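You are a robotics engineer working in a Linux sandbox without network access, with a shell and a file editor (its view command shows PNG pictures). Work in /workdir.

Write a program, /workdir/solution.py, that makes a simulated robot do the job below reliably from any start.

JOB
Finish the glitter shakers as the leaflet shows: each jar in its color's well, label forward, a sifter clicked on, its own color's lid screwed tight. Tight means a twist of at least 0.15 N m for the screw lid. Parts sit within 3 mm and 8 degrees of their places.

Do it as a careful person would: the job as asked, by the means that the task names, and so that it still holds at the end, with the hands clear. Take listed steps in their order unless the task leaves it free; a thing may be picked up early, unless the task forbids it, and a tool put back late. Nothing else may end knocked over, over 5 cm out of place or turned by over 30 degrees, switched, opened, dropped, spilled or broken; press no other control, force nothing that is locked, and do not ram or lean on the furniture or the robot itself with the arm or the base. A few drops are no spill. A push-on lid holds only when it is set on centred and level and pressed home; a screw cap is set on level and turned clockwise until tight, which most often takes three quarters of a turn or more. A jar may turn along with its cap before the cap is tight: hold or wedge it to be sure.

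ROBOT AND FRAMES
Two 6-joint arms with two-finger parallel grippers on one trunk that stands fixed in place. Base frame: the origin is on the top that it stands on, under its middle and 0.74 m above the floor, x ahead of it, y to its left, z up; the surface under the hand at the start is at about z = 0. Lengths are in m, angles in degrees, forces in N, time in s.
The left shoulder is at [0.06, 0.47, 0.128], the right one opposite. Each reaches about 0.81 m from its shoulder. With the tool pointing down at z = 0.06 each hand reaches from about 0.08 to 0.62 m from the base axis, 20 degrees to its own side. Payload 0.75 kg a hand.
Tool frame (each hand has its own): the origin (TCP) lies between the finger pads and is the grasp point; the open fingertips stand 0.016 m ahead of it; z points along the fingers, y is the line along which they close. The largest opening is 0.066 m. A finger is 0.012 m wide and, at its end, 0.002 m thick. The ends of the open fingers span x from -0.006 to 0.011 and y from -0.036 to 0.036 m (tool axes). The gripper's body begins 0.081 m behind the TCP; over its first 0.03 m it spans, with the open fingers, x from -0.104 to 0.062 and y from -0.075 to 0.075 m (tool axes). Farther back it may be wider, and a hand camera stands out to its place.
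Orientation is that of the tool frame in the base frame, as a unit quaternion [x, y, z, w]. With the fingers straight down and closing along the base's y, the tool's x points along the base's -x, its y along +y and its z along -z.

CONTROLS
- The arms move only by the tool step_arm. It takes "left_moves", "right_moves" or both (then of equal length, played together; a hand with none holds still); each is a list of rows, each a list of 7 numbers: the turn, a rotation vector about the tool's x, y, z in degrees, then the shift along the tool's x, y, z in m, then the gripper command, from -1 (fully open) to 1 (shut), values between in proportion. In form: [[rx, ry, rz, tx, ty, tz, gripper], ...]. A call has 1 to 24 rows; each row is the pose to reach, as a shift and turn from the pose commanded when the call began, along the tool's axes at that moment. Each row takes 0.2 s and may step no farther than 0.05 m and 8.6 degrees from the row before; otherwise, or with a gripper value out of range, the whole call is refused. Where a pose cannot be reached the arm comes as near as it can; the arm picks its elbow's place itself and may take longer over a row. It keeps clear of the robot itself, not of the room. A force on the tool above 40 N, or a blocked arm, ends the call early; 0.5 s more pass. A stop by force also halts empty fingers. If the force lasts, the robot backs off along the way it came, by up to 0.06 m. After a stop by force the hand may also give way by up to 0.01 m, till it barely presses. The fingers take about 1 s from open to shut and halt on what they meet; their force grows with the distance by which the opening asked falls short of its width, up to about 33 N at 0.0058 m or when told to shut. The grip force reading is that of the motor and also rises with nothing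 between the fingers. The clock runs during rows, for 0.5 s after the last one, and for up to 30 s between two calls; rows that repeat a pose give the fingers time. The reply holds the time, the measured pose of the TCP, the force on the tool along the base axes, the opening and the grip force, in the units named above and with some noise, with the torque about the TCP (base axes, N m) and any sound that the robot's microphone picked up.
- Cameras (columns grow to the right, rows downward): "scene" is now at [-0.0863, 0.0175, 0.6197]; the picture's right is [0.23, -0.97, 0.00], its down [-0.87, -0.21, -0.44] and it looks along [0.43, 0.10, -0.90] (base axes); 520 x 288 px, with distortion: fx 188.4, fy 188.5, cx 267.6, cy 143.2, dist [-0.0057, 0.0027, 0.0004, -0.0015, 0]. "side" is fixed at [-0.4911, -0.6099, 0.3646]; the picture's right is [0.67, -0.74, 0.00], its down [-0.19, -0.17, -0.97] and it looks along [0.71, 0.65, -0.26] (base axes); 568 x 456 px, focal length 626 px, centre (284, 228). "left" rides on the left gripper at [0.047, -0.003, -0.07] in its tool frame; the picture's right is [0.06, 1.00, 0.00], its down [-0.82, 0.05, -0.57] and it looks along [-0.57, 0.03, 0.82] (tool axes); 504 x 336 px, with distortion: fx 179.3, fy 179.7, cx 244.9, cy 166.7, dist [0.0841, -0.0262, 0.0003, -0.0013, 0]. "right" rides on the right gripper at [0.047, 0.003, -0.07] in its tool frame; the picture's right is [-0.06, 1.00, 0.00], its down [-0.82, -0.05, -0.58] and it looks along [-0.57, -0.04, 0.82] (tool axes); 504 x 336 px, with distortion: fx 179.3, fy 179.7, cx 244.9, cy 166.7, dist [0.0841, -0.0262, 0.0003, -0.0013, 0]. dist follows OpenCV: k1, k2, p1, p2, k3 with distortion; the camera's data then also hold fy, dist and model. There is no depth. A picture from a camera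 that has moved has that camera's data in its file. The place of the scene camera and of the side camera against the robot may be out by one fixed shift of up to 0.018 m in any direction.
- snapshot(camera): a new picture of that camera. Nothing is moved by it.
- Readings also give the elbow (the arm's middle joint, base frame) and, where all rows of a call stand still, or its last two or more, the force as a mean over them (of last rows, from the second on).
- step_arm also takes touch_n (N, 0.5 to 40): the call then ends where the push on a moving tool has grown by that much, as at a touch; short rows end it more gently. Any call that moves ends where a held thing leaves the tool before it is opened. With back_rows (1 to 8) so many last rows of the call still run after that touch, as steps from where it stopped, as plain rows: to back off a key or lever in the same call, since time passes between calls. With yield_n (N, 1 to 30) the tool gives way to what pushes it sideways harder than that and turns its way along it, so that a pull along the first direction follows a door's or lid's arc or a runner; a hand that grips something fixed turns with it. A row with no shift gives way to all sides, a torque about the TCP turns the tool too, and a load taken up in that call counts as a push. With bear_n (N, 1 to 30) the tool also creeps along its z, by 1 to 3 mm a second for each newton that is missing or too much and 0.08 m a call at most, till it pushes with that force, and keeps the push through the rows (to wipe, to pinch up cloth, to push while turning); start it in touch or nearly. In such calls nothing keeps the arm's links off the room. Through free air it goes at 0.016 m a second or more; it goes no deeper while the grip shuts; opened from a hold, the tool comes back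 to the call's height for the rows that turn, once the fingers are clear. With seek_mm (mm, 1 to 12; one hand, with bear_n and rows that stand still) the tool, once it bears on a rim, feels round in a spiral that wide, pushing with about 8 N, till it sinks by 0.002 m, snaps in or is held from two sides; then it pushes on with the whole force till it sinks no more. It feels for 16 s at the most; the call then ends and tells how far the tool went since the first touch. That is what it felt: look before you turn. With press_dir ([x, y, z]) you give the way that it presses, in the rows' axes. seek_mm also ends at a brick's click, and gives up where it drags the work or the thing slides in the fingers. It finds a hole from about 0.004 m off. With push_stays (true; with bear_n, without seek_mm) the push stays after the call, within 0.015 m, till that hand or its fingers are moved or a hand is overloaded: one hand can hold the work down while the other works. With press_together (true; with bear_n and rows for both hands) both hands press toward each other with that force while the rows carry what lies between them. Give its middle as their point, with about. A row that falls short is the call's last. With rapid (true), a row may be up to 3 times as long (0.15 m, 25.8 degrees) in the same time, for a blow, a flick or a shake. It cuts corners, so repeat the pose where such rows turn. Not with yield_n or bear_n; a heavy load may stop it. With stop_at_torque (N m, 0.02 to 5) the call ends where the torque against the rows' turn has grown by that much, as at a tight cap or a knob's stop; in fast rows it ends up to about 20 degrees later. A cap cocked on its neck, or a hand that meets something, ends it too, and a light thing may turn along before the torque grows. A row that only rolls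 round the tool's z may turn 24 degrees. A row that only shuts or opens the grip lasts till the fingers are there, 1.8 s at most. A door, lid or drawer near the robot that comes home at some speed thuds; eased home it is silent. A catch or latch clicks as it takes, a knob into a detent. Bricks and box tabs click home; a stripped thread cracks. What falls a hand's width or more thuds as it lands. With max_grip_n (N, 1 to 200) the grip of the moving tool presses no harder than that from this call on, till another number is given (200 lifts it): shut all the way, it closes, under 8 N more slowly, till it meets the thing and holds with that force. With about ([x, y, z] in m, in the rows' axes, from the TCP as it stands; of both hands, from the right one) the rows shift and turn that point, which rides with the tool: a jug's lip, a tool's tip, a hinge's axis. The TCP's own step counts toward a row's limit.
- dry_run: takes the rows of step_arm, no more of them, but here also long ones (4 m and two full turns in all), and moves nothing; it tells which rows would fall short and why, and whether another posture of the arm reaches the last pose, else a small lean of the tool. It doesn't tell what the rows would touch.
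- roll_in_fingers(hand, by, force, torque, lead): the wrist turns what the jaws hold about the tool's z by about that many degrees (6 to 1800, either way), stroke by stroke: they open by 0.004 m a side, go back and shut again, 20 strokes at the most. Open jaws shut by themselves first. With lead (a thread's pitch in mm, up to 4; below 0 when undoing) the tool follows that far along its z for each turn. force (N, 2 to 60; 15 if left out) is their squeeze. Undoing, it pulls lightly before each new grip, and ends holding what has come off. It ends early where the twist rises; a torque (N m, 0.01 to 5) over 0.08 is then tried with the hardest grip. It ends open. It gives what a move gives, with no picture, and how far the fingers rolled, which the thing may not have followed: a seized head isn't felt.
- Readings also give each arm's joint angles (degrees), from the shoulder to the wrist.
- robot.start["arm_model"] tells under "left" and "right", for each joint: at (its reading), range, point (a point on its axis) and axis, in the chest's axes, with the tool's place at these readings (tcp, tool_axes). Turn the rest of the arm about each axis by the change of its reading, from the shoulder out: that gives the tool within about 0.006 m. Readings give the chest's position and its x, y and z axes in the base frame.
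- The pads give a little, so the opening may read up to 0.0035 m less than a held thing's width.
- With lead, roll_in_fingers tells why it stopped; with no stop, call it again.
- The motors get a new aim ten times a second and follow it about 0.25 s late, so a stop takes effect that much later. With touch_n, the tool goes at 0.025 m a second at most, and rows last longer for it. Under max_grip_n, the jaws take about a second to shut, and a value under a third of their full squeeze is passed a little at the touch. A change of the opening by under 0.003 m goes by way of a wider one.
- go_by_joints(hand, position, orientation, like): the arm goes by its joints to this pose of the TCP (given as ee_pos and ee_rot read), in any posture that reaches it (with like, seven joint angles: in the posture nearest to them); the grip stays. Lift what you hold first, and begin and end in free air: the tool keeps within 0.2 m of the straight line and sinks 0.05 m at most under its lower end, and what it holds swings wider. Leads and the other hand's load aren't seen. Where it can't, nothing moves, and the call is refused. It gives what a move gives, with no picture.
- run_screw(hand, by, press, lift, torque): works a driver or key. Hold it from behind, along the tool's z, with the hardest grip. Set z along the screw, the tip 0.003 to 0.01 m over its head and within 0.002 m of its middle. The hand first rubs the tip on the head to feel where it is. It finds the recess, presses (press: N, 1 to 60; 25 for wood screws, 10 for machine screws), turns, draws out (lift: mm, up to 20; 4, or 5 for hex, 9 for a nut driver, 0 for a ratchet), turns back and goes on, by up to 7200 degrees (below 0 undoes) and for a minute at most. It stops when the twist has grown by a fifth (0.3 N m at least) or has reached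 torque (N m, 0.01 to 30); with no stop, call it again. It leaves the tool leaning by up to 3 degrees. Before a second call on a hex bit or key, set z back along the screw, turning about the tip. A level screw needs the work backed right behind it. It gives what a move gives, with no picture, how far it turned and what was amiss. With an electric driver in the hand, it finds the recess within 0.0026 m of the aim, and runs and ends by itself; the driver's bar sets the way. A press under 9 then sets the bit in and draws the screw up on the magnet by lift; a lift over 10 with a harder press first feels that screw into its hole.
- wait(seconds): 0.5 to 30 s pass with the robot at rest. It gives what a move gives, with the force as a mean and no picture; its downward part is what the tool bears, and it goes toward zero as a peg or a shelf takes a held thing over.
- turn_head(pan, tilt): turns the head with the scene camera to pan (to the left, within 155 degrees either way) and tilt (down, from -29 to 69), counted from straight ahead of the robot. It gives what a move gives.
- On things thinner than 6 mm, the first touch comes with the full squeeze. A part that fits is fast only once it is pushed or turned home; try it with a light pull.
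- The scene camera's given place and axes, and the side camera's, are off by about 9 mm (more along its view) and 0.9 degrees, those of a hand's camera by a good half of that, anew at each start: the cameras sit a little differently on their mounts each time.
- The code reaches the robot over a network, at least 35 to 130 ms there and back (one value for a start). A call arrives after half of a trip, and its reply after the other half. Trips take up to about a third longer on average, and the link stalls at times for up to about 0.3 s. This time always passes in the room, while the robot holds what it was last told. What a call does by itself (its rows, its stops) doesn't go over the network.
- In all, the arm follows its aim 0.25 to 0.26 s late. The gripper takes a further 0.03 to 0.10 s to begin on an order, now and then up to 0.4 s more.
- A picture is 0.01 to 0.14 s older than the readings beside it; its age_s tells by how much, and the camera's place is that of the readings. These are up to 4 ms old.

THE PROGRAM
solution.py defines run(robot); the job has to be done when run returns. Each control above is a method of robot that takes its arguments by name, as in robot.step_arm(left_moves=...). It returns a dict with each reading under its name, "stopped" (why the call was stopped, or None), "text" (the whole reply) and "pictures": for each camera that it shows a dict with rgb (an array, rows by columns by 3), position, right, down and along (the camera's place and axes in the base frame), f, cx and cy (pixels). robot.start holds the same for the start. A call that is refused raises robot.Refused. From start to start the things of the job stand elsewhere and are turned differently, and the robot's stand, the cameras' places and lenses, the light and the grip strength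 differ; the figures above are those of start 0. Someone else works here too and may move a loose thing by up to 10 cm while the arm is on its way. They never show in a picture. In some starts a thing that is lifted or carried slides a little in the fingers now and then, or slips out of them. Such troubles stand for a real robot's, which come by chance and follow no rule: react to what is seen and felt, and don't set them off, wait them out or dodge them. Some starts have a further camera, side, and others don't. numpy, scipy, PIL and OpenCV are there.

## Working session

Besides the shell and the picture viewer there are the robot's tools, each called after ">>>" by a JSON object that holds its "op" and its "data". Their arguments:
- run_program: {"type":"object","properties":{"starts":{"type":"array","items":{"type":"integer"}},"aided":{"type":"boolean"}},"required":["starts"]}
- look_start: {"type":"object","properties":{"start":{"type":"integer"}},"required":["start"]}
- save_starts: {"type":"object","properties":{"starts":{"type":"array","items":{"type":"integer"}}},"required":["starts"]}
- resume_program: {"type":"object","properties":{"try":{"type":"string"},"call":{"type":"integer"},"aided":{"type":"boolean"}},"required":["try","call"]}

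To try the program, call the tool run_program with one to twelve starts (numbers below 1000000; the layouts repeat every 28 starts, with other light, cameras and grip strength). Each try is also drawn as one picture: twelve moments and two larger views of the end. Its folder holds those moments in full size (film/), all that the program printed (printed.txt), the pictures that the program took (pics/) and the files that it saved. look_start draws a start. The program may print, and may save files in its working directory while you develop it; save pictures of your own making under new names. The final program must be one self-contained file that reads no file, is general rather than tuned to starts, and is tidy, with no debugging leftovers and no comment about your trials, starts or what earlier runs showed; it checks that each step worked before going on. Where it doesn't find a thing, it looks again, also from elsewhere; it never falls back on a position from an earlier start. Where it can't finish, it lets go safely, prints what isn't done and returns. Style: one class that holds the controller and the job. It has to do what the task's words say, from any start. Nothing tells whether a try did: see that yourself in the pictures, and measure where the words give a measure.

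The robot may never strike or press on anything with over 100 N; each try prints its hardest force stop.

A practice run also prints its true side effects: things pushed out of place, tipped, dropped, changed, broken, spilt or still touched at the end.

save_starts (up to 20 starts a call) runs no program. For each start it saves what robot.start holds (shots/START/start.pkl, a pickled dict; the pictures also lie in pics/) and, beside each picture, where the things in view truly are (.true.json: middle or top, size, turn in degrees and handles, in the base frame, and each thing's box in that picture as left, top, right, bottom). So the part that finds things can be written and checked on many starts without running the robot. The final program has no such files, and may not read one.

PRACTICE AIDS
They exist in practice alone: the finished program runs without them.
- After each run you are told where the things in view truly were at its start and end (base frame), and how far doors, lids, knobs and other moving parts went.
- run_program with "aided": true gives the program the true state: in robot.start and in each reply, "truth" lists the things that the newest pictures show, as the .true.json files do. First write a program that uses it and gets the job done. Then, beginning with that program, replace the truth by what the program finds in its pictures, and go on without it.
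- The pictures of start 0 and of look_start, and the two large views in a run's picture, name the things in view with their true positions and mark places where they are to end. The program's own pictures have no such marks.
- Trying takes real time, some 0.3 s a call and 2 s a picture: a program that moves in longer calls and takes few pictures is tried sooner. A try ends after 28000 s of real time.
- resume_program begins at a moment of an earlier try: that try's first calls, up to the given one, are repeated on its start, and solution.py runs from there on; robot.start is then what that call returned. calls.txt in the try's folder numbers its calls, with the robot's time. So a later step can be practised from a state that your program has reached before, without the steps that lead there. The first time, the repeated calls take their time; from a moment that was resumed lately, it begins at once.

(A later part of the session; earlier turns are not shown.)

```bash
cd /workdir; mkdir -p tmp; cat > tmp/summ.py <<'E'
import pickle,json,glob,sys
for i in range(28):
    s=pickle.load(open(f'shots/{i}/start.pkl','rb'))
    th={}
    for f in glob.glob(f'shots/{i}/pics/*.true.json'):
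        for t in json.load(open(f))['things']:
            th[(t['name'],tuple(t['centre']))]=t
    print('start',i,list(s['pictures']),'L',s['left_ee_pos'],'R',s['right_ee_pos'],s['head pan, tilt'],s['chest position'],s['chest axes'][0])
    for n in ['shaker caddy','glitter jar','sifter','screw lid','shaker leaflet','lid tray','jar tray']:
        print('   ',n,[ (t['centre'],t['yaw']) for k,t in th.items() if k[0]==n], set(tuple(t['size']) for k,t in th.items() if k[0]==n))
    print('   other',[k for k in th if k[0] not in ['shaker caddy','glitter jar','sifter','screw lid','shaker leaflet','lid tray','jar tray']])
E
python3 tmp/summ.py
```

```text
start 0 ['scene', 'right', 'left', 'side'] L [0.339, 0.0953, 0.2239] R [0.2742, -0.2236, 0.3227] [13.4, 63.8] [-0.0001, 0.0001, 0.1281] [1.0, 0.0004, 0.0]
    shaker caddy [([0.32, 0.065, 0.019], -54.0)] {(0.3, 0.084, 0.038)}
    glitter jar [([0.34, 0.409, 0.048], 18.0), ([0.148, 0.268, 0.044], 48.0), ([0.254, 0.306, 0.048], -142.0), ([0.086, 0.04, 0.044], 7.0)] {(0.041, 0.041, 0.087)}
    sifter [([0.034, -0.114, 0.005], -1.0), ([0.277, -0.371, 0.005], 79.0), ([0.215, -0.192, 0.009], -112.0), ([0.285, -0.264, 0.009], -62.0)] {(0.036, 0.036, 0.01)}
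    screw lid [([0.034, -0.264, 0.011], -11.0), ([0.386, -0.196, 0.015], 123.0), ([0.147, -0.029, 0.011], 155.0), ([0.349, -0.277, 0.015], 90.0)] {(0.043, 0.043, 0.021)}
    shaker leaflet [([0.57, 0.05, 0.133], -90.0)] {(0.42, 0.193, 0.265)}
    lid tray [([0.315, -0.235, 0.005], -90.0)] {(0.2, 0.29, 0.01)}
    jar tray [([0.326, 0.348, 0.005], -96.0)] {(0.2, 0.2, 0.01)}
   other []
start 1 ['scene', 'right', 'left', 'side'] L [0.3206, 0.1477, 0.2529] R [0.3312, -0.1227, 0.2249] [3.2, 65.0] [-0.0, 0.0, 0.1278] [1.0, 0.0004, 0.0]
    shaker caddy [([0.249, 0.051, 0.019], -179.0)] {(0.3, 0.084, 0.038)}
    glitter jar [([0.316, 0.15, 0.044], 139.0), ([0.12, 0.28, 0.044], -65.0), ([0.259, 0.333, 0.048], 169.0), ([0.42, 0.288, 0.044], 129.0)] {(0.041, 0.041, 0.087)}
    sifter [([0.289, -0.33, 0.009], -65.0), ([0.066, -0.071, 0.005], -7.0), ([0.099, -0.184, 0.005], 6.0), ([0.278, -0.22, 0.009], -157.0)] {(0.036, 0.036, 0.01)}
    screw lid [([0.247, -0.078, 0.011], 148.0), ([-0.001, -0.205, 0.011], 147.0), ([0.342, -0.263, 0.015], 101.0), ([0.146, -0.064, 0.011], -156.0)] {(0.043, 0.043, 0.021)}
    shaker leaflet [([0.52, 0.0, 0.133], -90.0)] {(0.42, 0.193, 0.265)}
    lid tray [([0.265, -0.285, 0.005], -90.0)] {(0.2, 0.29, 0.01)}
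    jar tray [([0.26, 0.285, 0.005], -90.0)] {(0.2, 0.2, 0.01)}
   other []
start 2 ['scene', 'right', 'left', 'side'] L [0.288, 0.0182, 0.224] R [0.2808, -0.2148, 0.3012] [-2.8, 56.7] [0.0002, -0.0, 0.1279] [1.0, 0.0, 0.0]
    shaker caddy [([0.295, -0.052, 0.019], 1.0)] {(0.3, 0.084, 0.038)}
    glitter jar [([0.315, 0.291, 0.048], 89.0), ([0.169, 0.248, 0.044], -105.0), ([0.445, 0.105, 0.044], -176.0), ([0.505, 0.377, 0.044], 67.0)] {(0.041, 0.041, 0.087)}
    sifter [([0.241, -0.216, 0.009], 132.0), ([0.276, 0.135, 0.005], -35.0), ([0.451, -0.31, 0.009], -113.0), ([0.458, -0.243, 0.009], -76.0)] {(0.036, 0.036, 0.01)}
    screw lid [([0.083, -0.125, 0.011], 151.0), ([0.163, -0.181, 0.011], -95.0), ([0.326, -0.206, 0.015], 121.0), ([0.634, -0.279, 0.011], 158.0)] {(0.043, 0.043, 0.021)}
    shaker leaflet [([0.62, 0.045, 0.133], -90.0)] {(0.42, 0.193, 0.265)}
    lid tray [([0.365, -0.235, 0.005], -90.0)] {(0.2, 0.29, 0.01)}
    jar tray [([0.352, 0.326, 0.005], -90.0)] {(0.2, 0.2, 0.01)}
   other []
start 3 ['scene', 'right', 'left', 'side'] L [0.3175, 0.1535, 0.2238] R [0.3339, -0.1153, 0.2645] [11.8, 60.5] [-0.0001, 0.0002, 0.128] [1.0, 0.0, 0.0]
    shaker caddy [([0.328, 0.067, 0.019], -90.0)] {(0.3, 0.084, 0.038)}
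    glitter jar [([0.503, 0.398, 0.044], 57.0), ([0.275, 0.499, 0.044], -10.0), ([0.223, 0.326, 0.044], -112.0), ([0.353, 0.486, 0.044], -75.0)] {(0.041, 0.041, 0.087)}
    sifter [([0.474, -0.311, 0.009], 21.0), ([0.193, 0.058, 0.005], -39.0), ([0.478, -0.243, 0.009], -11.0), ([0.551, -0.267, 0.005], 160.0)] {(0.036, 0.036, 0.01)}
    screw lid [([0.237, -0.032, 0.011], 130.0), ([0.182, -0.11, 0.011], -64.0), ([0.108, -0.109, 0.011], 122.0), ([0.457, -0.014, 0.011], -23.0)] {(0.043, 0.043, 0.021)}
    shaker leaflet [([0.62, 0.05, 0.133], -90.0)] {(0.42, 0.193, 0.265)}
    lid tray [([0.365, -0.235, 0.005], -90.0)] {(0.2, 0.29, 0.01)}
    jar tray [([0.36, 0.335, 0.005], -90.0)] {(0.2, 0.2, 0.01)}
   other []
start 4 ['scene', 'right', 'left', 'side'] L [0.3269, 0.1318, 0.2244] R [0.3231, -0.1415, 0.2244] [9.5, 59.4] [-0.0, -0.0001, 0.1279] [1.0, 0.0, 0.0]
    shaker caddy [([0.294, 0.07, 0.019], 50.0)] {(0.3, 0.084, 0.038)}
    glitter jar [([0.399, 0.5, 0.044], -180.0), ([0.436, 0.265, 0.048], -55.0), ([0.45, 0.371, 0.048], -176.0), ([0.233, 0.332, 0.044], 160.0)] {(0.041, 0.041, 0.087)}
    sifter [([0.391, -0.163, 0.009], -56.0), ([0.244, -0.298, 0.009], -8.0), ([0.118, -0.208, 0.005], 139.0), ([0.573, -0.313, 0.005], 157.0)] {(0.036, 0.036, 0.01)}
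    screw lid [([0.359, -0.242, 0.015], -92.0), ([0.471, 0.084, 0.011], -28.0), ([0.469, -0.086, 0.011], 55.0), ([0.436, -0.266, 0.015], 44.0)] {(0.043, 0.043, 0.021)}
    shaker leaflet [([0.62, 0.05, 0.133], -90.0)] {(0.42, 0.193, 0.265)}
    lid tray [([0.365, -0.235, 0.005], -90.0)] {(0.2, 0.29, 0.01)}
    jar tray [([0.396, 0.331, 0.005], -90.0)] {(0.2, 0.2, 0.01)}
   other []
start 5 ['scene', 'right', 'left', 'side'] L [0.351, 0.0361, 0.2227] R [0.335, -0.2498, 0.2473] [13.9, 58.9] [0.0001, 0.0001, 0.1278] [1.0, 0.0004, 0.0]
    shaker caddy [([0.28, 0.05, 0.019], -90.0)] {(0.3, 0.084, 0.038)}
    glitter jar [([0.329, 0.354, 0.048], 34.0), ([0.186, 0.083, 0.044], -160.0), ([0.094, 0.126, 0.044], -95.0), ([0.369, 0.132, 0.044], -108.0)] {(0.041, 0.041, 0.087)}
    sifter [([0.054, -0.102, 0.005], 73.0), ([0.179, -0.03, 0.005], -23.0), ([0.378, -0.072, 0.005], 142.0), ([0.425, 0.052, 0.005], -33.0)] {(0.036, 0.036, 0.01)}
    screw lid [([0.206, -0.201, 0.015], 155.0), ([0.366, -0.251, 0.015], -65.0), ([0.138, -0.121, 0.011], 77.0), ([0.285, -0.279, 0.015], 68.0)] {(0.043, 0.043, 0.021)}
    shaker leaflet [([0.57, 0.05, 0.133], -90.0)] {(0.42, 0.193, 0.265)}
    lid tray [([0.315, -0.235, 0.005], -90.0)] {(0.2, 0.29, 0.01)}
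    jar tray [] set()
   other [('teal t-shirt', (0.393, -0.47, 0.032))]
start 6 ['scene', 'right', 'left', 'side'] L [0.3411, 0.0873, 0.2229] R [0.4171, -0.329, 0.2245] [0.6, 61.3] [-0.0001, -0.0001, 0.1279] [1.0, 0.0, 0.0]
    shaker caddy [([0.318, -0.038, 0.019], -86.0)] {(0.3, 0.084, 0.038)}
    glitter jar [([0.118, -0.06, 0.044], -30.0), ([0.223, 0.245, 0.044], 26.0), ([0.408, 0.284, 0.048], 96.0), ([0.134, 0.172, 0.044], -172.0)] {(0.041, 0.041, 0.087)}
    sifter [([0.211, -0.035, 0.005], -18.0), ([0.25, -0.295, 0.009], -62.0), ([0.419, -0.347, 0.009], -147.0), ([0.256, -0.46, 0.005], -103.0)] {(0.036, 0.036, 0.01)}
    screw lid [([0.21, -0.159, 0.011], 162.0), ([0.336, -0.368, 0.015], -19.0), ([0.558, -0.385, 0.011], -170.0), ([0.466, -0.166, 0.011], 99.0)] {(0.043, 0.043, 0.021)}
    shaker leaflet [] set()
    lid tray [([0.356, -0.337, 0.005], -88.0)] {(0.2, 0.29, 0.01)}
    jar tray [([0.385, 0.252, 0.005], -86.0)] {(0.2, 0.2, 0.01)}
   other [('teal t-shirt', (0.443, -0.571, 0.032))]
start 7 ['scene', 'right', 'left', 'side'] L [0.3481, 0.0548, 0.2221] R [0.3958, -0.4694, 0.2152] [0.9, 58.3] [-0.0, 0.0, 0.1281] [1.0, 0.0, 0.0]
    shaker caddy [([0.232, 0.064, 0.019], -86.0)] {(0.3, 0.084, 0.038)}
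    glitter jar [([0.343, 0.415, 0.048], -92.0), ([0.269, 0.352, 0.048], 87.0), ([0.324, 0.178, 0.044], 94.0), ([0.141, 0.358, 0.044], -81.0)] {(0.041, 0.041, 0.087)}
    sifter [([0.099, -0.331, 0.005], 65.0), ([0.2, -0.356, 0.005], -39.0), ([0.148, -0.228, 0.009], 101.0), ([0.356, -0.004, 0.005], 96.0)] {(0.036, 0.036, 0.01)}
    screw lid [([0.018, -0.21, 0.011], -59.0), ([0.473, -0.274, 0.011], 55.0), ([0.092, -0.087, 0.011], 119.0), ([0.303, -0.31, 0.015], -45.0)] {(0.043, 0.043, 0.021)}
    shaker leaflet [([0.526, 0.091, 0.133], -91.0)] {(0.42, 0.193, 0.265)}
    lid tray [([0.265, -0.235, 0.005], -90.0)] {(0.2, 0.29, 0.01)}
    jar tray [] set()
   other [('teal t-shirt', (0.343, -0.471, 0.032))]
start 8 ['scene', 'right', 'left', 'side'] L [0.2836, 0.0537, 0.2687] R [0.3131, -0.1623, 0.2871] [14.1, 63.3] [0.0, -0.0001, 0.1281] [1.0, 0.0004, 0.0]
    shaker caddy [([0.33, 0.05, 0.019], -90.0)] {(0.3, 0.084, 0.038)}
    glitter jar [([0.335, 0.501, 0.044], 82.0), ([0.474, 0.163, 0.044], 155.0), ([0.374, 0.307, 0.048], -37.0), ([0.193, 0.278, 0.044], 34.0)] {(0.041, 0.041, 0.087)}
    sifter [([0.473, -0.055, 0.005], 171.0), ([0.168, -0.027, 0.005], -97.0), ([0.638, -0.208, 0.005], 74.0), ([0.414, -0.096, 0.005], -101.0)] {(0.036, 0.036, 0.01)}
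    screw lid [([0.088, -0.275, 0.011], 51.0), ([0.286, -0.305, 0.015], 15.0), ([0.392, -0.214, 0.015], 13.0), ([0.256, -0.201, 0.015], 7.0)] {(0.043, 0.043, 0.021)}
    shaker leaflet [([0.627, 0.061, 0.133], -90.0)] {(0.42, 0.193, 0.265)}
    lid tray [([0.365, -0.235, 0.005], -90.0)] {(0.2, 0.29, 0.01)}
    jar tray [([0.36, 0.335, 0.005], -90.0)] {(0.2, 0.2, 0.01)}
   other []
start 9 ['scene', 'right', 'left', 'side'] L [0.3263, 0.1327, 0.2659] R [0.3066, -0.1752, 0.293] [12.7, 56.8] [-0.0, -0.0001, 0.128] [1.0, 0.0004, 0.0]
    shaker caddy [([0.244, 0.133, 0.019], 156.0)] {(0.3, 0.084, 0.038)}
    glitter jar [([0.222, 0.439, 0.053], 3.0), ([0.264, 0.458, 0.048], 8.0), ([0.299, 0.358, 0.048], -149.0), ([0.435, 0.302, 0.044], -15.0)] {(0.041, 0.041, 0.087)}
    sifter [([0.405, -0.033, 0.005], 39.0), ([0.428, -0.207, 0.009], 86.0), ([0.519, -0.253, 0.005], 111.0), ([0.297, -0.119, 0.009], -109.0)] {(0.036, 0.036, 0.01)}
    screw lid [([0.205, -0.345, 0.011], 178.0), ([0.323, -0.027, 0.011], 112.0), ([0.271, -0.182, 0.015], -6.0), ([0.344, -0.192, 0.015], 99.0)] {(0.043, 0.043, 0.021)}
    shaker leaflet [([0.57, 0.1, 0.133], -90.0)] {(0.42, 0.193, 0.265)}
    lid tray [([0.315, -0.185, 0.005], -90.0)] {(0.2, 0.29, 0.01)}
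    jar tray [([0.31, 0.385, 0.005], -90.0)] {(0.2, 0.2, 0.01)}
   other []
start 10 ['scene', 'right', 'left', 'side'] L [0.3077, 0.1738, 0.2814] R [0.3223, -0.1415, 0.2245] [14.8, 57.0] [0.0001, 0.0001, 0.1279] [1.0, 0.0004, 0.0]
    shaker caddy [([0.233, 0.102, 0.019], -5.0)] {(0.3, 0.084, 0.038)}
    glitter jar [([0.299, 0.251, 0.048], -155.0), ([0.313, 0.517, 0.044], -20.0), ([0.175, 0.324, 0.044], 164.0), ([0.446, 0.37, 0.044], -62.0)] {(0.041, 0.041, 0.087)}
    sifter [([0.251, -0.295, 0.009], -40.0), ([0.576, -0.274, 0.005], 23.0), ([0.181, -0.04, 0.005], 122.0), ([0.515, -0.219, 0.005], -94.0)] {(0.036, 0.036, 0.01)}
    screw lid [([0.381, -0.081, 0.011], 134.0), ([0.268, -0.058, 0.011], 61.0), ([0.138, -0.13, 0.011], 25.0), ([0.409, -0.302, 0.015], -163.0)] {(0.043, 0.043, 0.021)}
    shaker leaflet [([0.57, 0.05, 0.133], -90.0)] {(0.42, 0.193, 0.265)}
    lid tray [([0.315, -0.235, 0.005], -90.0)] {(0.2, 0.29, 0.01)}
    jar tray [([0.32, 0.313, 0.005], -86.0)] {(0.2, 0.2, 0.01)}
   other []
start 11 ['scene', 'right', 'left', 'side'] L [0.3121, 0.165, 0.2631] R [0.2722, -0.0971, 0.2736] [1.8, 60.7] [-0.0002, 0.0001, 0.1279] [1.0, 0.0, 0.0]
    shaker caddy [([0.33, 0.05, 0.019], -90.0)] {(0.3, 0.084, 0.038)}
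    glitter jar [([0.416, 0.099, 0.044], 126.0), ([0.463, 0.171, 0.044], -156.0), ([0.139, 0.037, 0.044], -74.0), ([0.372, 0.303, 0.048], -57.0)] {(0.041, 0.041, 0.087)}
    sifter [([0.217, 0.01, 0.005], 171.0), ([0.271, -0.263, 0.009], -104.0), ([0.481, 0.108, 0.005], -98.0), ([0.438, -0.111, 0.005], 109.0)] {(0.036, 0.036, 0.01)}
    screw lid [([0.47, -0.01, 0.011], -177.0), ([0.614, -0.219, 0.011], -80.0), ([0.116, -0.294, 0.011], 55.0), ([0.064, -0.118, 0.011], 10.0)] {(0.043, 0.043, 0.021)}
    shaker leaflet [([0.62, 0.05, 0.133], -90.0)] {(0.42, 0.193, 0.265)}
    lid tray [([0.365, -0.235, 0.005], -90.0)] {(0.2, 0.29, 0.01)}
    jar tray [([0.377, 0.336, 0.005], -83.0)] {(0.2, 0.2, 0.01)}
   other []
start 12 ['scene', 'right', 'left', 'side'] L [0.4215, 0.3053, 0.2257] R [0.3322, -0.1187, 0.2243] [20.8, 60.4] [0.0, 0.0, 0.128] [1.0, 0.0, 0.0]
    shaker caddy [([0.346, 0.1, 0.019], 104.0)] {(0.3, 0.084, 0.038)}
    glitter jar [([0.255, 0.353, 0.048], -41.0), ([0.104, 0.094, 0.044], -124.0), ([0.291, 0.45, 0.048], -164.0), ([0.509, 0.372, 0.044], 30.0)] {(0.041, 0.041, 0.087)}
    sifter [([0.091, -0.28, 0.005], 106.0), ([0.354, -0.172, 0.009], -152.0), ([0.112, -0.006, 0.005], -100.0), ([0.194, -0.013, 0.005], 39.0)] {(0.036, 0.036, 0.01)}
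    screw lid [([0.22, -0.22, 0.015], 178.0), ([0.196, -0.124, 0.015], -47.0), ([0.081, -0.21, 0.011], 152.0), ([0.561, -0.189, 0.011], -53.0)] {(0.043, 0.043, 0.021)}
    shaker leaflet [([0.57, 0.1, 0.133], -90.0)] {(0.42, 0.193, 0.265)}
    lid tray [([0.315, -0.185, 0.005], -90.0)] {(0.2, 0.29, 0.01)}
    jar tray [([0.31, 0.385, 0.005], -90.0)] {(0.2, 0.2, 0.01)}
   other []
start 13 ['scene', 'right', 'left', 'side'] L [0.3494, 0.0468, 0.2234] R [0.3963, -0.3295, 0.2682] [10.6, 63.5] [0.0001, -0.0003, 0.1281] [1.0, 0.0, 0.0]
    shaker caddy [([0.193, 0.127, 0.019], -3.0)] {(0.3, 0.084, 0.038)}
    glitter jar [([0.408, 0.362, 0.044], -1.0), ([0.147, 0.231, 0.044], 25.0), ([0.164, -0.027, 0.044], 141.0), ([0.302, 0.343, 0.048], -157.0)] {(0.041, 0.041, 0.087)}
    sifter [([0.583, -0.218, 0.005], 83.0), ([0.307, -0.189, 0.009], -3.0), ([0.241, 0.021, 0.005], -88.0), ([0.035, -0.32, 0.005], 21.0)] {(0.036, 0.036, 0.01)}
    screw lid [([0.177, -0.386, 0.011], -124.0), ([0.314, 0.018, 0.011], -176.0), ([-0.017, -0.226, 0.011], -59.0), ([0.159, -0.184, 0.015], -160.0)] {(0.043, 0.043, 0.021)}
    shaker leaflet [([0.52, 0.05, 0.133], -90.0)] {(0.42, 0.193, 0.265)}
    lid tray [([0.265, -0.235, 0.005], -90.0)] {(0.2, 0.29, 0.01)}
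    jar tray [] set()
   other [('teal t-shirt', (0.343, -0.471, 0.032))]
start 14 ['scene', 'right', 'left', 'side'] L [0.3394, 0.0939, 0.2232] R [0.3157, -0.1568, 0.2238] [5.6, 58.7] [-0.0003, -0.0, 0.1279] [1.0, 0.0004, 0.0]
    shaker caddy [([0.272, 0.014, 0.019], -91.0)] {(0.3, 0.084, 0.038)}
    glitter jar [([0.502, 0.256, 0.044], -135.0), ([0.145, 0.249, 0.044], -97.0), ([0.258, 0.469, 0.044], -22.0), ([0.179, 0.097, 0.044], 13.0)] {(0.041, 0.041, 0.087)}
    sifter [([0.026, -0.166, 0.005], -124.0), ([0.395, -0.077, 0.005], -9.0), ([0.143, -0.021, 0.005], -51.0), ([0.384, 0.109, 0.005], 5.0)] {(0.036, 0.036, 0.01)}
    screw lid [([0.306, -0.311, 0.015], 175.0), ([0.209, -0.42, 0.011], -95.0), ([0.416, -0.262, 0.015], -155.0), ([0.01, -0.327, 0.011], 72.0)] {(0.043, 0.043, 0.021)}
    shaker leaflet [([0.57, 0.0, 0.133], -90.0)] {(0.42, 0.193, 0.265)}
    lid tray [([0.315, -0.285, 0.005], -90.0)] {(0.2, 0.29, 0.01)}
    jar tray [([0.31, 0.285, 0.005], -90.0)] {(0.2, 0.2, 0.01)}
   other []
start 15 ['scene', 'right', 'left', 'side'] L [0.3504, 0.0388, 0.2235] R [0.3508, -0.2899, 0.2833] [-3.0, 54.8] [0.0001, 0.0, 0.128] [1.0, 0.0004, 0.0]
    shaker caddy [([0.336, 0.004, 0.019], -92.0)] {(0.3, 0.084, 0.038)}
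    glitter jar [([0.214, 0.457, 0.044], 4.0), ([0.442, 0.053, 0.044], -141.0), ([0.119, 0.09, 0.044], 117.0), ([0.313, 0.307, 0.048], -37.0)] {(0.041, 0.041, 0.087)}
    sifter [([0.21, -0.13, 0.005], 141.0), ([0.387, -0.245, 0.009], 82.0), ([0.44, -0.056, 0.005], 56.0), ([0.439, -0.135, 0.005], 115.0)] {(0.036, 0.036, 0.01)}
    screw lid [([0.161, 0.014, 0.011], 10.0), ([0.274, -0.223, 0.015], 98.0), ([0.172, -0.263, 0.011], 149.0), ([0.226, -0.412, 0.011], 113.0)] {(0.043, 0.043, 0.021)}
    shaker leaflet [([0.62, 0.0, 0.133], -90.0)] {(0.42, 0.193, 0.265)}
    lid tray [([0.365, -0.285, 0.005], -90.0)] {(0.2, 0.29, 0.01)}
    jar tray [([0.36, 0.285, 0.005], -90.0)] {(0.2, 0.2, 0.01)}
   other []
start 16 ['scene', 'right', 'left', 'side'] L [0.3216, 0.1446, 0.2238] R [0.3286, -0.1263, 0.2235] [17.4, 58.8] [0.0, -0.0, 0.1281] [1.0, 0.0004, 0.0]
    shaker caddy [([0.28, 0.1, 0.019], -90.0)] {(0.3, 0.084, 0.038)}
    glitter jar [([0.356, 0.505, 0.044], 13.0), ([0.394, 0.432, 0.048], -16.0), ([0.182, 0.192, 0.044], -39.0), ([0.101, 0.149, 0.044], 146.0)] {(0.041, 0.041, 0.087)}
    sifter [([0.08, -0.298, 0.005], 99.0), ([0.004, -0.079, 0.005], 97.0), ([0.307, -0.128, 0.009], -147.0), ([0.162, -0.341, 0.005], -90.0)] {(0.036, 0.036, 0.01)}
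    screw lid [([0.213, -0.137, 0.015], -120.0), ([0.389, -0.029, 0.011], -58.0), ([0.155, -0.054, 0.011], -100.0), ([0.485, -0.152, 0.011], 4.0)] {(0.043, 0.043, 0.021)}
    shaker leaflet [([0.57, 0.1, 0.133], -90.0)] {(0.42, 0.193, 0.265)}
    lid tray [([0.315, -0.185, 0.005], -90.0)] {(0.2, 0.29, 0.01)}
    jar tray [([0.336, 0.378, 0.005], -97.0)] {(0.2, 0.2, 0.01)}
   other []
start 17 ['scene', 'right', 'left', 'side'] L [0.3345, 0.1099, 0.2234] R [0.2908, -0.2008, 0.2954] [-1.4, 58.3] [-0.0, 0.0, 0.1279] [1.0, 0.0004, 0.0]
    shaker caddy [([0.306, -0.047, 0.019], -92.0)] {(0.3, 0.084, 0.038)}
    glitter jar [([0.299, 0.202, 0.048], -73.0), ([0.222, 0.153, 0.044], 2.0), ([0.207, 0.059, 0.044], -127.0), ([0.397, 0.081, 0.044], 103.0)] {(0.041, 0.041, 0.087)}
    sifter [([0.078, -0.221, 0.005], -136.0), ([0.183, -0.458, 0.005], 179.0), ([0.15, -0.113, 0.005], 29.0), ([0.399, -0.332, 0.009], 167.0)] {(0.036, 0.036, 0.01)}
    screw lid [([0.414, -0.039, 0.011], 146.0), ([0.39, -0.4, 0.015], -73.0), ([0.315, -0.312, 0.015], 172.0), ([0.471, -0.125, 0.011], 110.0)] {(0.043, 0.043, 0.021)}
    shaker leaflet [([0.623, -0.059, 0.133], -90.0)] {(0.42, 0.193, 0.265)}
    lid tray [([0.365, -0.335, 0.005], -90.0)] {(0.2, 0.29, 0.01)}
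    jar tray [([0.36, 0.235, 0.005], -90.0)] {(0.2, 0.2, 0.01)}
   other []
start 18 ['scene', 'right', 'left', 'side'] L [0.3236, 0.1413, 0.274] R [0.3278, -0.1299, 0.2247] [-12.0, 54.1] [-0.0, -0.0001, 0.128] [1.0, 0.0004, 0.0]
    shaker caddy [([0.254, 0.083, 0.019], 168.0)] {(0.3, 0.084, 0.038)}
    glitter jar [([0.221, 0.367, 0.044], 67.0), ([0.403, 0.278, 0.048], 49.0), ([0.521, 0.406, 0.044], -43.0), ([0.217, 0.205, 0.044], 109.0)] {(0.041, 0.041, 0.087)}
    sifter [([0.437, -0.048, 0.005], 153.0), ([0.308, -0.31, 0.009], -110.0), ([0.147, -0.073, 0.005], 78.0), ([0.342, -0.079, 0.005], 86.0)] {(0.036, 0.036, 0.01)}
    screw lid [([0.163, -0.359, 0.011], -3.0), ([0.571, -0.281, 0.011], 55.0), ([0.275, -0.052, 0.011], 115.0), ([0.072, -0.16, 0.011], -12.0)] {(0.043, 0.043, 0.021)}
    shaker leaflet [([0.613, 0.101, 0.133], -94.0)] {(0.42, 0.193, 0.265)}
    lid tray [([0.365, -0.235, 0.005], -90.0)] {(0.2, 0.29, 0.01)}
    jar tray [([0.36, 0.335, 0.005], -90.0)] {(0.2, 0.2, 0.01)}
   other []
start 19 ['scene', 'right', 'left', 'side'] L [0.281, 0.0639, 0.266] R [0.3561, -0.2164, 0.2237] [8.9, 58.1] [0.0001, 0.0001, 0.1278] [1.0, 0.0, 0.0]
    shaker caddy [([0.23, 0.05, 0.019], -90.0)] {(0.3, 0.084, 0.038)}
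    glitter jar [([0.472, 0.335, 0.044], -98.0), ([0.025, 0.258, 0.044], -125.0), ([0.364, 0.096, 0.044], 117.0), ([0.052, 0.169, 0.044], -88.0)] {(0.041, 0.041, 0.087)}
    sifter [([0.099, -0.113, 0.005], -151.0), ([0.206, -0.259, 0.009], -102.0), ([0.318, -0.291, 0.009], 179.0), ([0.386, -0.313, 0.009], -63.0)] {(0.036, 0.036, 0.01)}
    screw lid [([0.022, -0.143, 0.011], 161.0), ([0.333, -0.049, 0.011], 177.0), ([0.066, 0.078, 0.011], -11.0), ([0.146, -0.044, 0.011], -100.0)] {(0.043, 0.043, 0.021)}
    shaker leaflet [([0.524, 0.055, 0.133], -91.0)] {(0.42, 0.193, 0.265)}
    lid tray [([0.265, -0.235, 0.005], -90.0)] {(0.2, 0.29, 0.01)}
    jar tray [] set()
   other [('teal t-shirt', (0.343, -0.471, 0.032))]
start 20 ['scene', 'right', 'left', 'side'] L [0.3891, 0.3222, 0.2255] R [0.2841, -0.0485, 0.2576] [6.9, 60.7] [0.0001, 0.0001, 0.128] [1.0, 0.0004, 0.0]
    shaker caddy [([0.191, 0.147, 0.019], -178.0)] {(0.3, 0.084, 0.038)}
    glitter jar [([0.308, 0.395, 0.048], 162.0), ([0.413, 0.171, 0.044], 70.0), ([0.42, 0.299, 0.048], 88.0), ([0.406, 0.016, 0.044], 83.0)] {(0.041, 0.041, 0.087)}
    sifter [([0.468, 0.026, 0.005], -72.0), ([0.465, -0.076, 0.005], 18.0), ([0.163, 0.049, 0.005], -68.0), ([0.222, -0.192, 0.01], 0.0)] {(0.036, 0.036, 0.01)}
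    screw lid [([0.222, -0.106, 0.011], -145.0), ([0.557, -0.237, 0.011], 111.0), ([0.276, -0.211, 0.015], 5.0), ([0.292, -0.048, 0.011], 95.0)] {(0.043, 0.043, 0.021)}
    shaker leaflet [([0.627, 0.055, 0.133], -90.0)] {(0.42, 0.193, 0.265)}
    lid tray [([0.365, -0.235, 0.005], -90.0)] {(0.2, 0.29, 0.01)}
    jar tray [([0.36, 0.36, 0.005], -97.0)] {(0.2, 0.2, 0.01)}
   other []
start 21 ['scene', 'right', 'left', 'side'] L [0.332, 0.254, 0.2259] R [0.3476, -0.063, 0.2239] [27.9, 67.3] [-0.0, -0.0, 0.128] [1.0, 0.0004, 0.0]
    shaker caddy [([0.2, 0.109, 0.019], 177.0)] {(0.3, 0.084, 0.038)}
    glitter jar [([0.199, 0.248, 0.044], 119.0), ([0.397, 0.364, 0.044], 157.0), ([0.186, 0.567, 0.044], 47.0), ([0.25, 0.438, 0.048], 41.0)] {(0.041, 0.041, 0.087)}
    sifter [([0.19, -0.222, 0.009], -1.0), ([0.288, -0.032, 0.005], 98.0), ([0.461, -0.245, 0.005], -52.0), ([0.357, -0.026, 0.005], -103.0)] {(0.036, 0.036, 0.01)}
    screw lid [([0.098, -0.17, 0.011], -35.0), ([0.001, -0.232, 0.011], 76.0), ([0.249, -0.234, 0.015], 80.0), ([0.16, -0.035, 0.011], 116.0)] {(0.043, 0.043, 0.021)}
    shaker leaflet [([0.52, 0.1, 0.133], -90.0)] {(0.42, 0.193, 0.265)}
    lid tray [([0.265, -0.185, 0.005], -90.0)] {(0.2, 0.29, 0.01)}
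    jar tray [([0.26, 0.385, 0.005], -90.0)] {(0.2, 0.2, 0.01)}
   other []
start 22 ['scene', 'right', 'left', 'side'] L [0.3435, 0.2374, 0.2241] R [0.344, -0.0791, 0.2224] [5.6, 63.9] [0.0001, -0.0001, 0.1278] [1.0, 0.0004, 0.0]
    shaker caddy [([0.282, 0.109, 0.019], -89.0)] {(0.3, 0.084, 0.038)}
    glitter jar [([0.394, 0.143, 0.044], -53.0), ([0.168, 0.284, 0.044], 133.0), ([0.304, 0.426, 0.048], 120.0), ([0.068, 0.129, 0.044], -47.0)] {(0.041, 0.041, 0.087)}
    sifter [([0.048, -0.152, 0.005], 61.0), ([0.192, 0.154, 0.005], 163.0), ([0.235, -0.116, 0.009], -66.0), ([0.376, 0.048, 0.005], -40.0)] {(0.036, 0.036, 0.01)}
    screw lid [([0.562, -0.178, 0.011], -100.0), ([0.12, -0.336, 0.011], 64.0), ([0.409, -0.176, 0.015], 78.0), ([0.151, -0.043, 0.011], -26.0)] {(0.043, 0.043, 0.021)}
    shaker leaflet [([0.57, 0.1, 0.133], -90.0)] {(0.42, 0.193, 0.265)}
    lid tray [([0.315, -0.185, 0.005], -90.0)] {(0.2, 0.29, 0.01)}
    jar tray [([0.326, 0.416, 0.005], -81.0)] {(0.2, 0.2, 0.01)}
   other []
start 23 ['scene', 'right', 'left', 'side'] L [0.364, 0.2533, 0.2256] R [0.396, -0.47, 0.2208] [20.4, 64.8] [-0.0001, 0.0001, 0.1279] [1.0, 0.0, 0.0]
    shaker caddy [([0.194, 0.105, 0.019], 2.0)] {(0.3, 0.084, 0.038)}
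    glitter jar [([0.168, 0.379, 0.044], -51.0), ([0.278, 0.325, 0.048], 107.0), ([0.352, 0.37, 0.048], 13.0), ([0.223, 0.504, 0.044], -63.0)] {(0.041, 0.041, 0.087)}
    sifter [([0.247, 0.0, 0.005], -84.0), ([0.361, -0.217, 0.009], -21.0), ([0.547, -0.255, 0.005], 119.0), ([0.128, -0.13, 0.005], -36.0)] {(0.036, 0.036, 0.01)}
    screw lid [([0.383, -0.022, 0.011], 135.0), ([0.433, -0.247, 0.015], -88.0), ([0.027, -0.178, 0.011], -3.0), ([0.259, -0.098, 0.011], 11.0)] {(0.043, 0.043, 0.021)}
    shaker leaflet [([0.549, 0.093, 0.133], -90.0)] {(0.42, 0.193, 0.265)}
    lid tray [] set()
    jar tray [([0.31, 0.335, 0.005], -90.0)] {(0.2, 0.2, 0.01)}
   other [('teal t-shirt', (0.393, -0.471, 0.032))]
start 24 ['scene', 'right', 'left', 'side'] L [0.3137, 0.1624, 0.2808] R [0.3309, -0.1226, 0.2236] [12.3, 53.6] [0.0002, -0.0001, 0.128] [1.0, 0.0004, 0.0]
    shaker caddy [([0.33, 0.1, 0.019], -90.0)] {(0.3, 0.084, 0.038)}
    glitter jar [([0.461, 0.228, 0.044], -152.0), ([0.157, 0.18, 0.044], -82.0), ([0.242, 0.166, 0.044], 160.0), ([0.425, 0.323, 0.048], 127.0)] {(0.041, 0.041, 0.087)}
    sifter [([0.202, 0.067, 0.005], -78.0), ([0.165, -0.262, 0.005], -41.0), ([0.443, -0.019, 0.005], -7.0), ([0.199, -0.09, 0.005], 88.0)] {(0.036, 0.036, 0.01)}
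    screw lid [([0.481, -0.131, 0.015], -154.0), ([0.342, -0.241, 0.015], -85.0), ([0.11, -0.01, 0.011], 1.0), ([0.421, 0.09, 0.011], 47.0)] {(0.043, 0.043, 0.021)}
    shaker leaflet [([0.62, 0.1, 0.133], -90.0)] {(0.42, 0.193, 0.265)}
    lid tray [([0.365, -0.185, 0.005], -90.0)] {(0.2, 0.29, 0.01)}
    jar tray [([0.401, 0.377, 0.005], -93.0)] {(0.2, 0.2, 0.01)}
   other []
start 25 ['scene', 'right', 'left', 'side'] L [0.347, 0.0602, 0.2223] R [0.3517, -0.2234, 0.224] [-16.7, 53.3] [-0.0001, -0.0001, 0.1279] [1.0, 0.0, 0.0]
    shaker caddy [([0.33, -0.066, 0.019], -93.0)] {(0.3, 0.084, 0.038)}
    glitter jar [([0.185, 0.279, 0.044], -52.0), ([0.431, 0.035, 0.044], 50.0), ([0.523, 0.35, 0.044], 178.0), ([0.224, -0.055, 0.044], 31.0)] {(0.041, 0.041, 0.087)}
    sifter [([0.352, -0.287, 0.009], 72.0), ([0.463, -0.034, 0.005], 7.0), ([0.151, -0.165, 0.005], -10.0), ([0.125, -0.361, 0.005], -60.0)] {(0.036, 0.036, 0.01)}
    screw lid [([0.085, -0.231, 0.011], -154.0), ([0.473, -0.409, 0.015], 164.0), ([0.272, -0.5, 0.011], -71.0), ([0.468, -0.204, 0.011], 61.0)] {(0.043, 0.043, 0.021)}
    shaker leaflet [([0.623, -0.091, 0.133], -90.0)] {(0.42, 0.193, 0.265)}
    lid tray [([0.365, -0.335, 0.005], -90.0)] {(0.2, 0.29, 0.01)}
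    jar tray [([0.363, 0.225, 0.005], -89.0)] {(0.2, 0.2, 0.01)}
   other []
start 26 ['scene', 'right', 'left', 'side'] L [0.3431, 0.0784, 0.2225] R [0.3317, -0.254, 0.2776] [-10.6, 54.0] [-0.0001, -0.0, 0.1278] [1.0, 0.0004, 0.0]
    shaker caddy [([0.331, -0.033, 0.019], -88.0)] {(0.3, 0.084, 0.038)}
    glitter jar [([0.465, 0.007, 0.044], 38.0), ([0.432, 0.092, 0.044], -54.0), ([0.45, 0.229, 0.048], -3.0), ([0.096, -0.012, 0.044], 9.0)] {(0.041, 0.041, 0.087)}
    sifter [([0.212, 0.043, 0.005], -105.0), ([0.208, -0.519, 0.005], 120.0), ([0.429, -0.155, 0.005], 147.0), ([0.257, -0.288, 0.009], 134.0)] {(0.036, 0.036, 0.01)}
    screw lid [([0.336, -0.282, 0.015], -56.0), ([0.059, -0.31, 0.011], 174.0), ([0.312, -0.371, 0.015], 111.0), ([0.089, -0.203, 0.011], 125.0)] {(0.043, 0.043, 0.021)}
    shaker leaflet [([0.62, -0.05, 0.133], -90.0)] {(0.42, 0.193, 0.265)}
    lid tray [([0.365, -0.335, 0.005], -90.0)] {(0.2, 0.29, 0.01)}
    jar tray [([0.377, 0.256, 0.005], -96.0)] {(0.2, 0.2, 0.01)}
   other []
start 27 ['scene', 'right', 'left', 'side'] L [0.3473, 0.0614, 0.2224] R [0.349, -0.2287, 0.2243] [18.8, 61.6] [0.0, 0.0001, 0.1279] [1.0, 0.0, 0.0]
    shaker caddy [([0.318, 0.052, 0.019], -89.0)] {(0.3, 0.084, 0.038)}
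    glitter jar [([0.11, 0.327, 0.044], 46.0), ([0.201, 0.106, 0.044], -121.0), ([0.326, 0.28, 0.048], 34.0), ([0.479, -0.01, 0.044], -80.0)] {(0.041, 0.041, 0.087)}
    sifter [([0.078, -0.241, 0.005], 173.0), ([0.125, -0.043, 0.005], 137.0), ([0.326, -0.312, 0.009], -113.0), ([0.105, -0.163, 0.005], -21.0)] {(0.036, 0.036, 0.01)}
    screw lid [([0.345, -0.201, 0.015], -88.0), ([0.457, -0.079, 0.011], 110.0), ([0.259, -0.187, 0.015], 30.0), ([0.654, -0.226, 0.011], -4.0)] {(0.043, 0.043, 0.021)}
    shaker leaflet [([0.626, 0.035, 0.133], -90.0)] {(0.42, 0.193, 0.265)}
    lid tray [([0.365, -0.235, 0.005], -90.0)] {(0.2, 0.29, 0.01)}
    jar tray [] set()
   other [('teal t-shirt', (0.443, -0.471, 0.032))]
```

```bash
cd /workdir; python3 -c "
import cv2
im=cv2.imread('shots/0/pics/000_side.png')
cv2.imwrite('tmp/a.png',cv2.resize(im[100:430,130:568],None,fx=3.5,fy=3.5,interpolation=cv2.INTER_CUBIC))
im=cv2.imread('shots/0/pics/000_scene.png')
cv2.imwrite('tmp/b.png',cv2.resize(im,None,fx=3,fy=3,interpolation=cv2.INTER_CUBIC))
"
```

```text
(no output)
```

View /workdir/tmp/a.png

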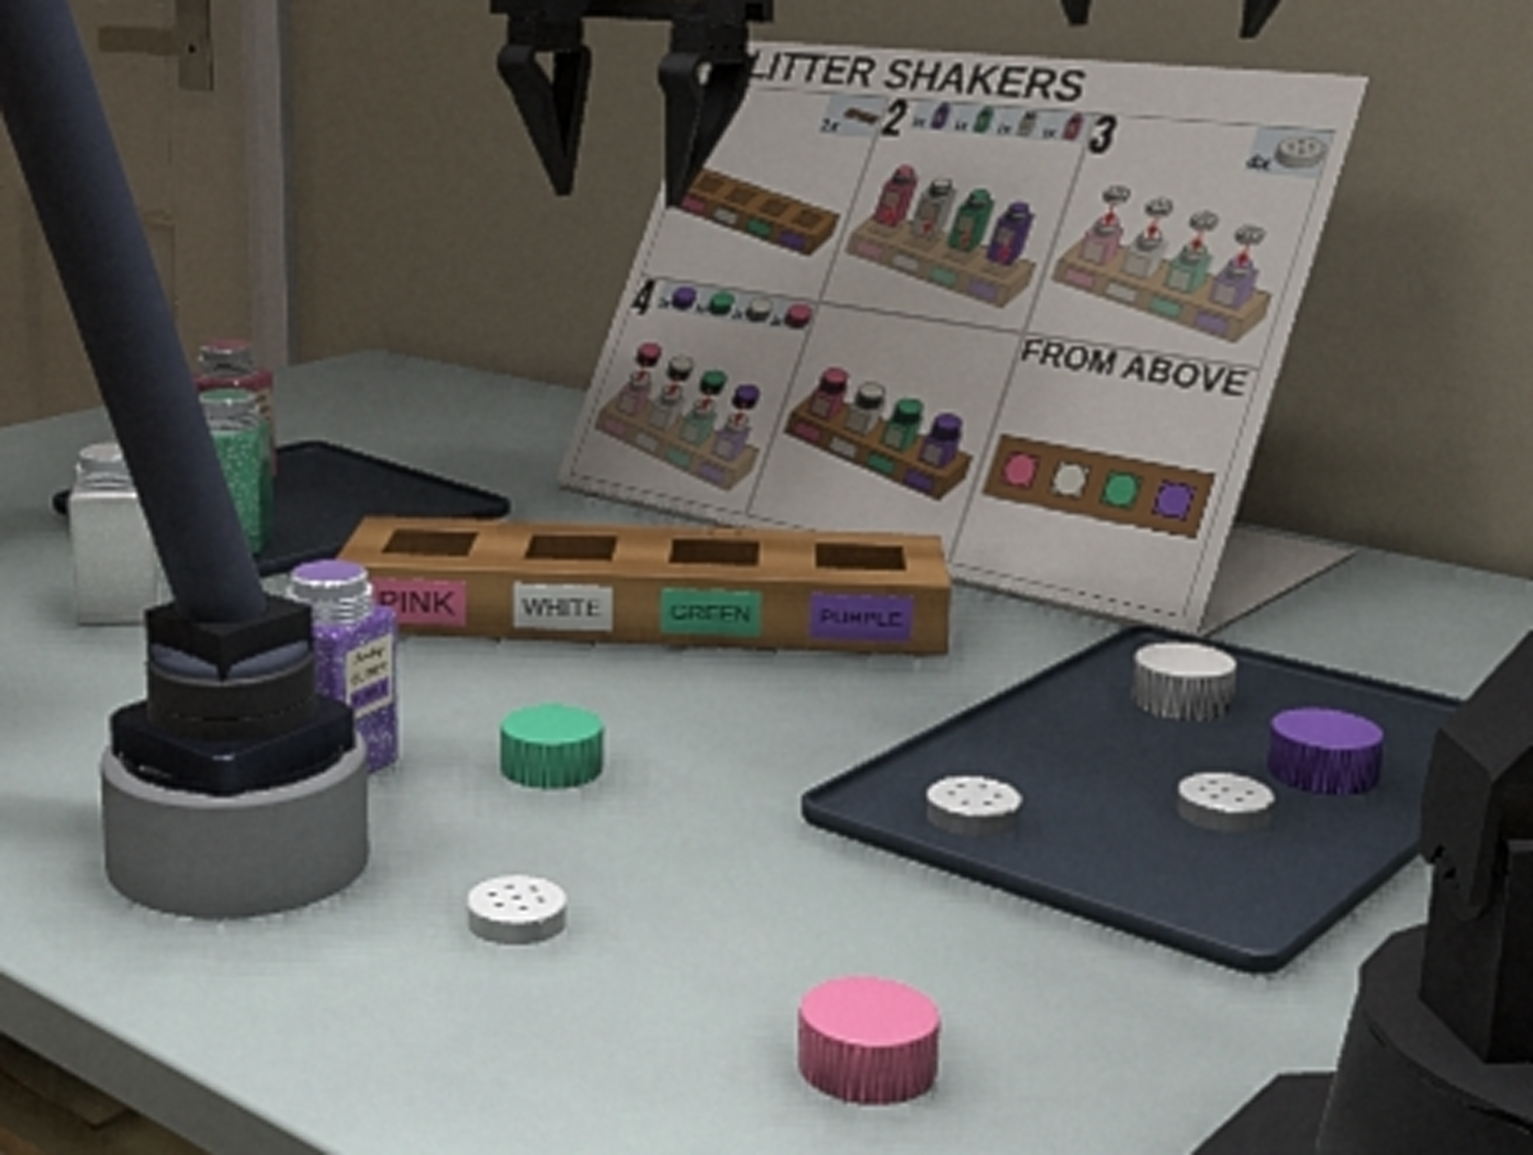

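View /workdir/tmp/b.png

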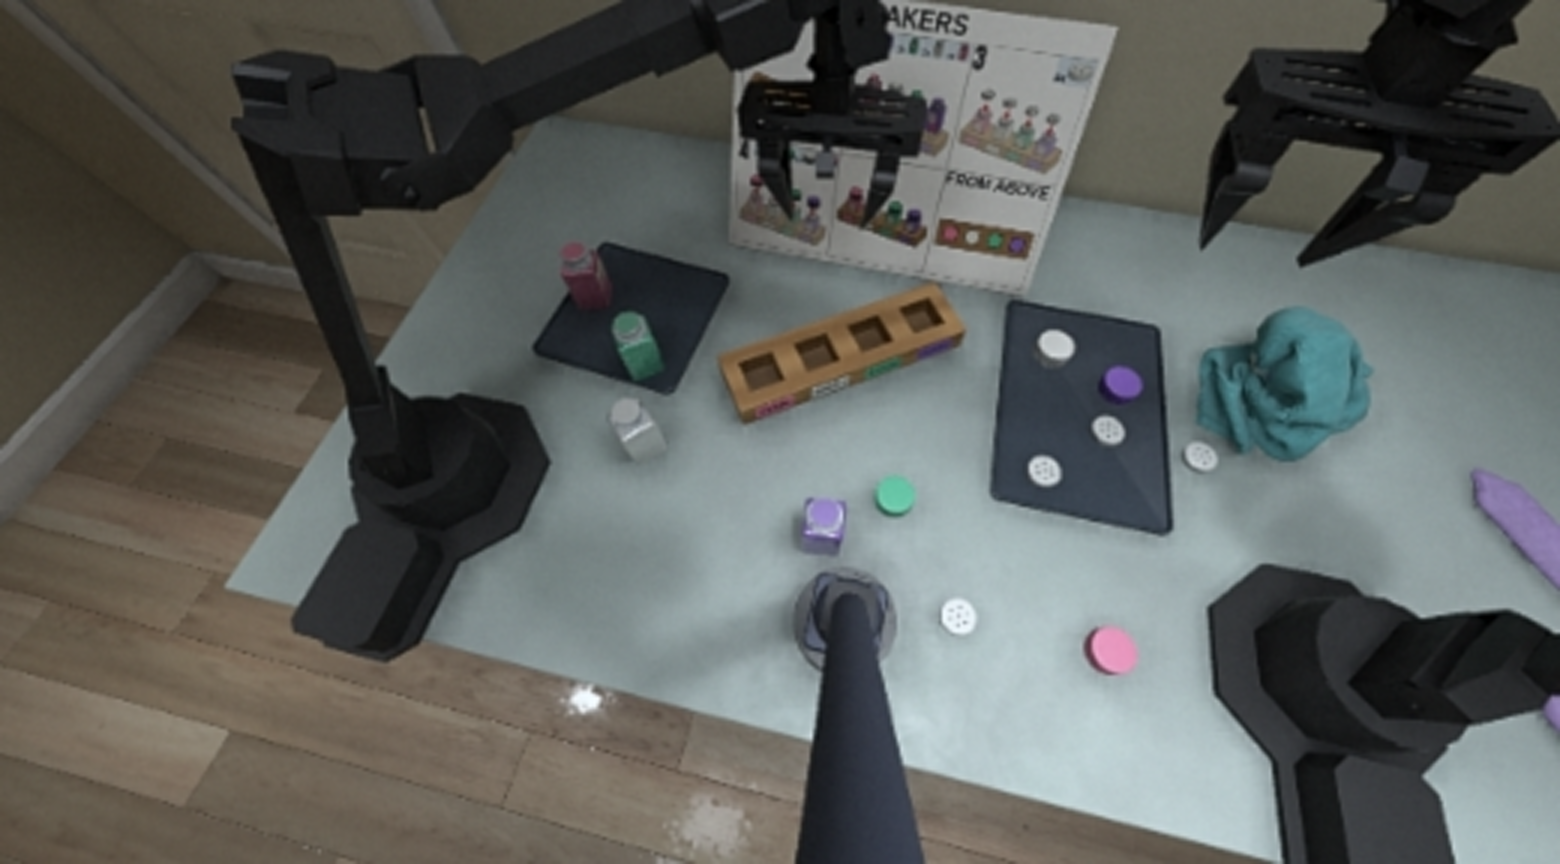

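```bash
cd /workdir; cat > tmp/mont.py <<'E'
import cv2,numpy as np
for k in range(0,28,6):
    ims=[]
    for i in range(k,k+6):
        if i<28:
            im=cv2.imread(f'shots/{i}/pics/000_scene.png')
            im=cv2.resize(im,(910,504),interpolation=cv2.INTER_CUBIC)
            cv2.putText(im,str(i),(10,40),0,1.3,(0,255,255),2)
        else: im=np.zeros((504,910,3),np.uint8)
        ims.append(im)
    cv2.imwrite(f'tmp/m{k//6}.png',np.vstack([np.hstack(ims[j:j+2]) for j in (0,2,4)]))
E
python3 tmp/mont.py
```

```text
(no output)
```

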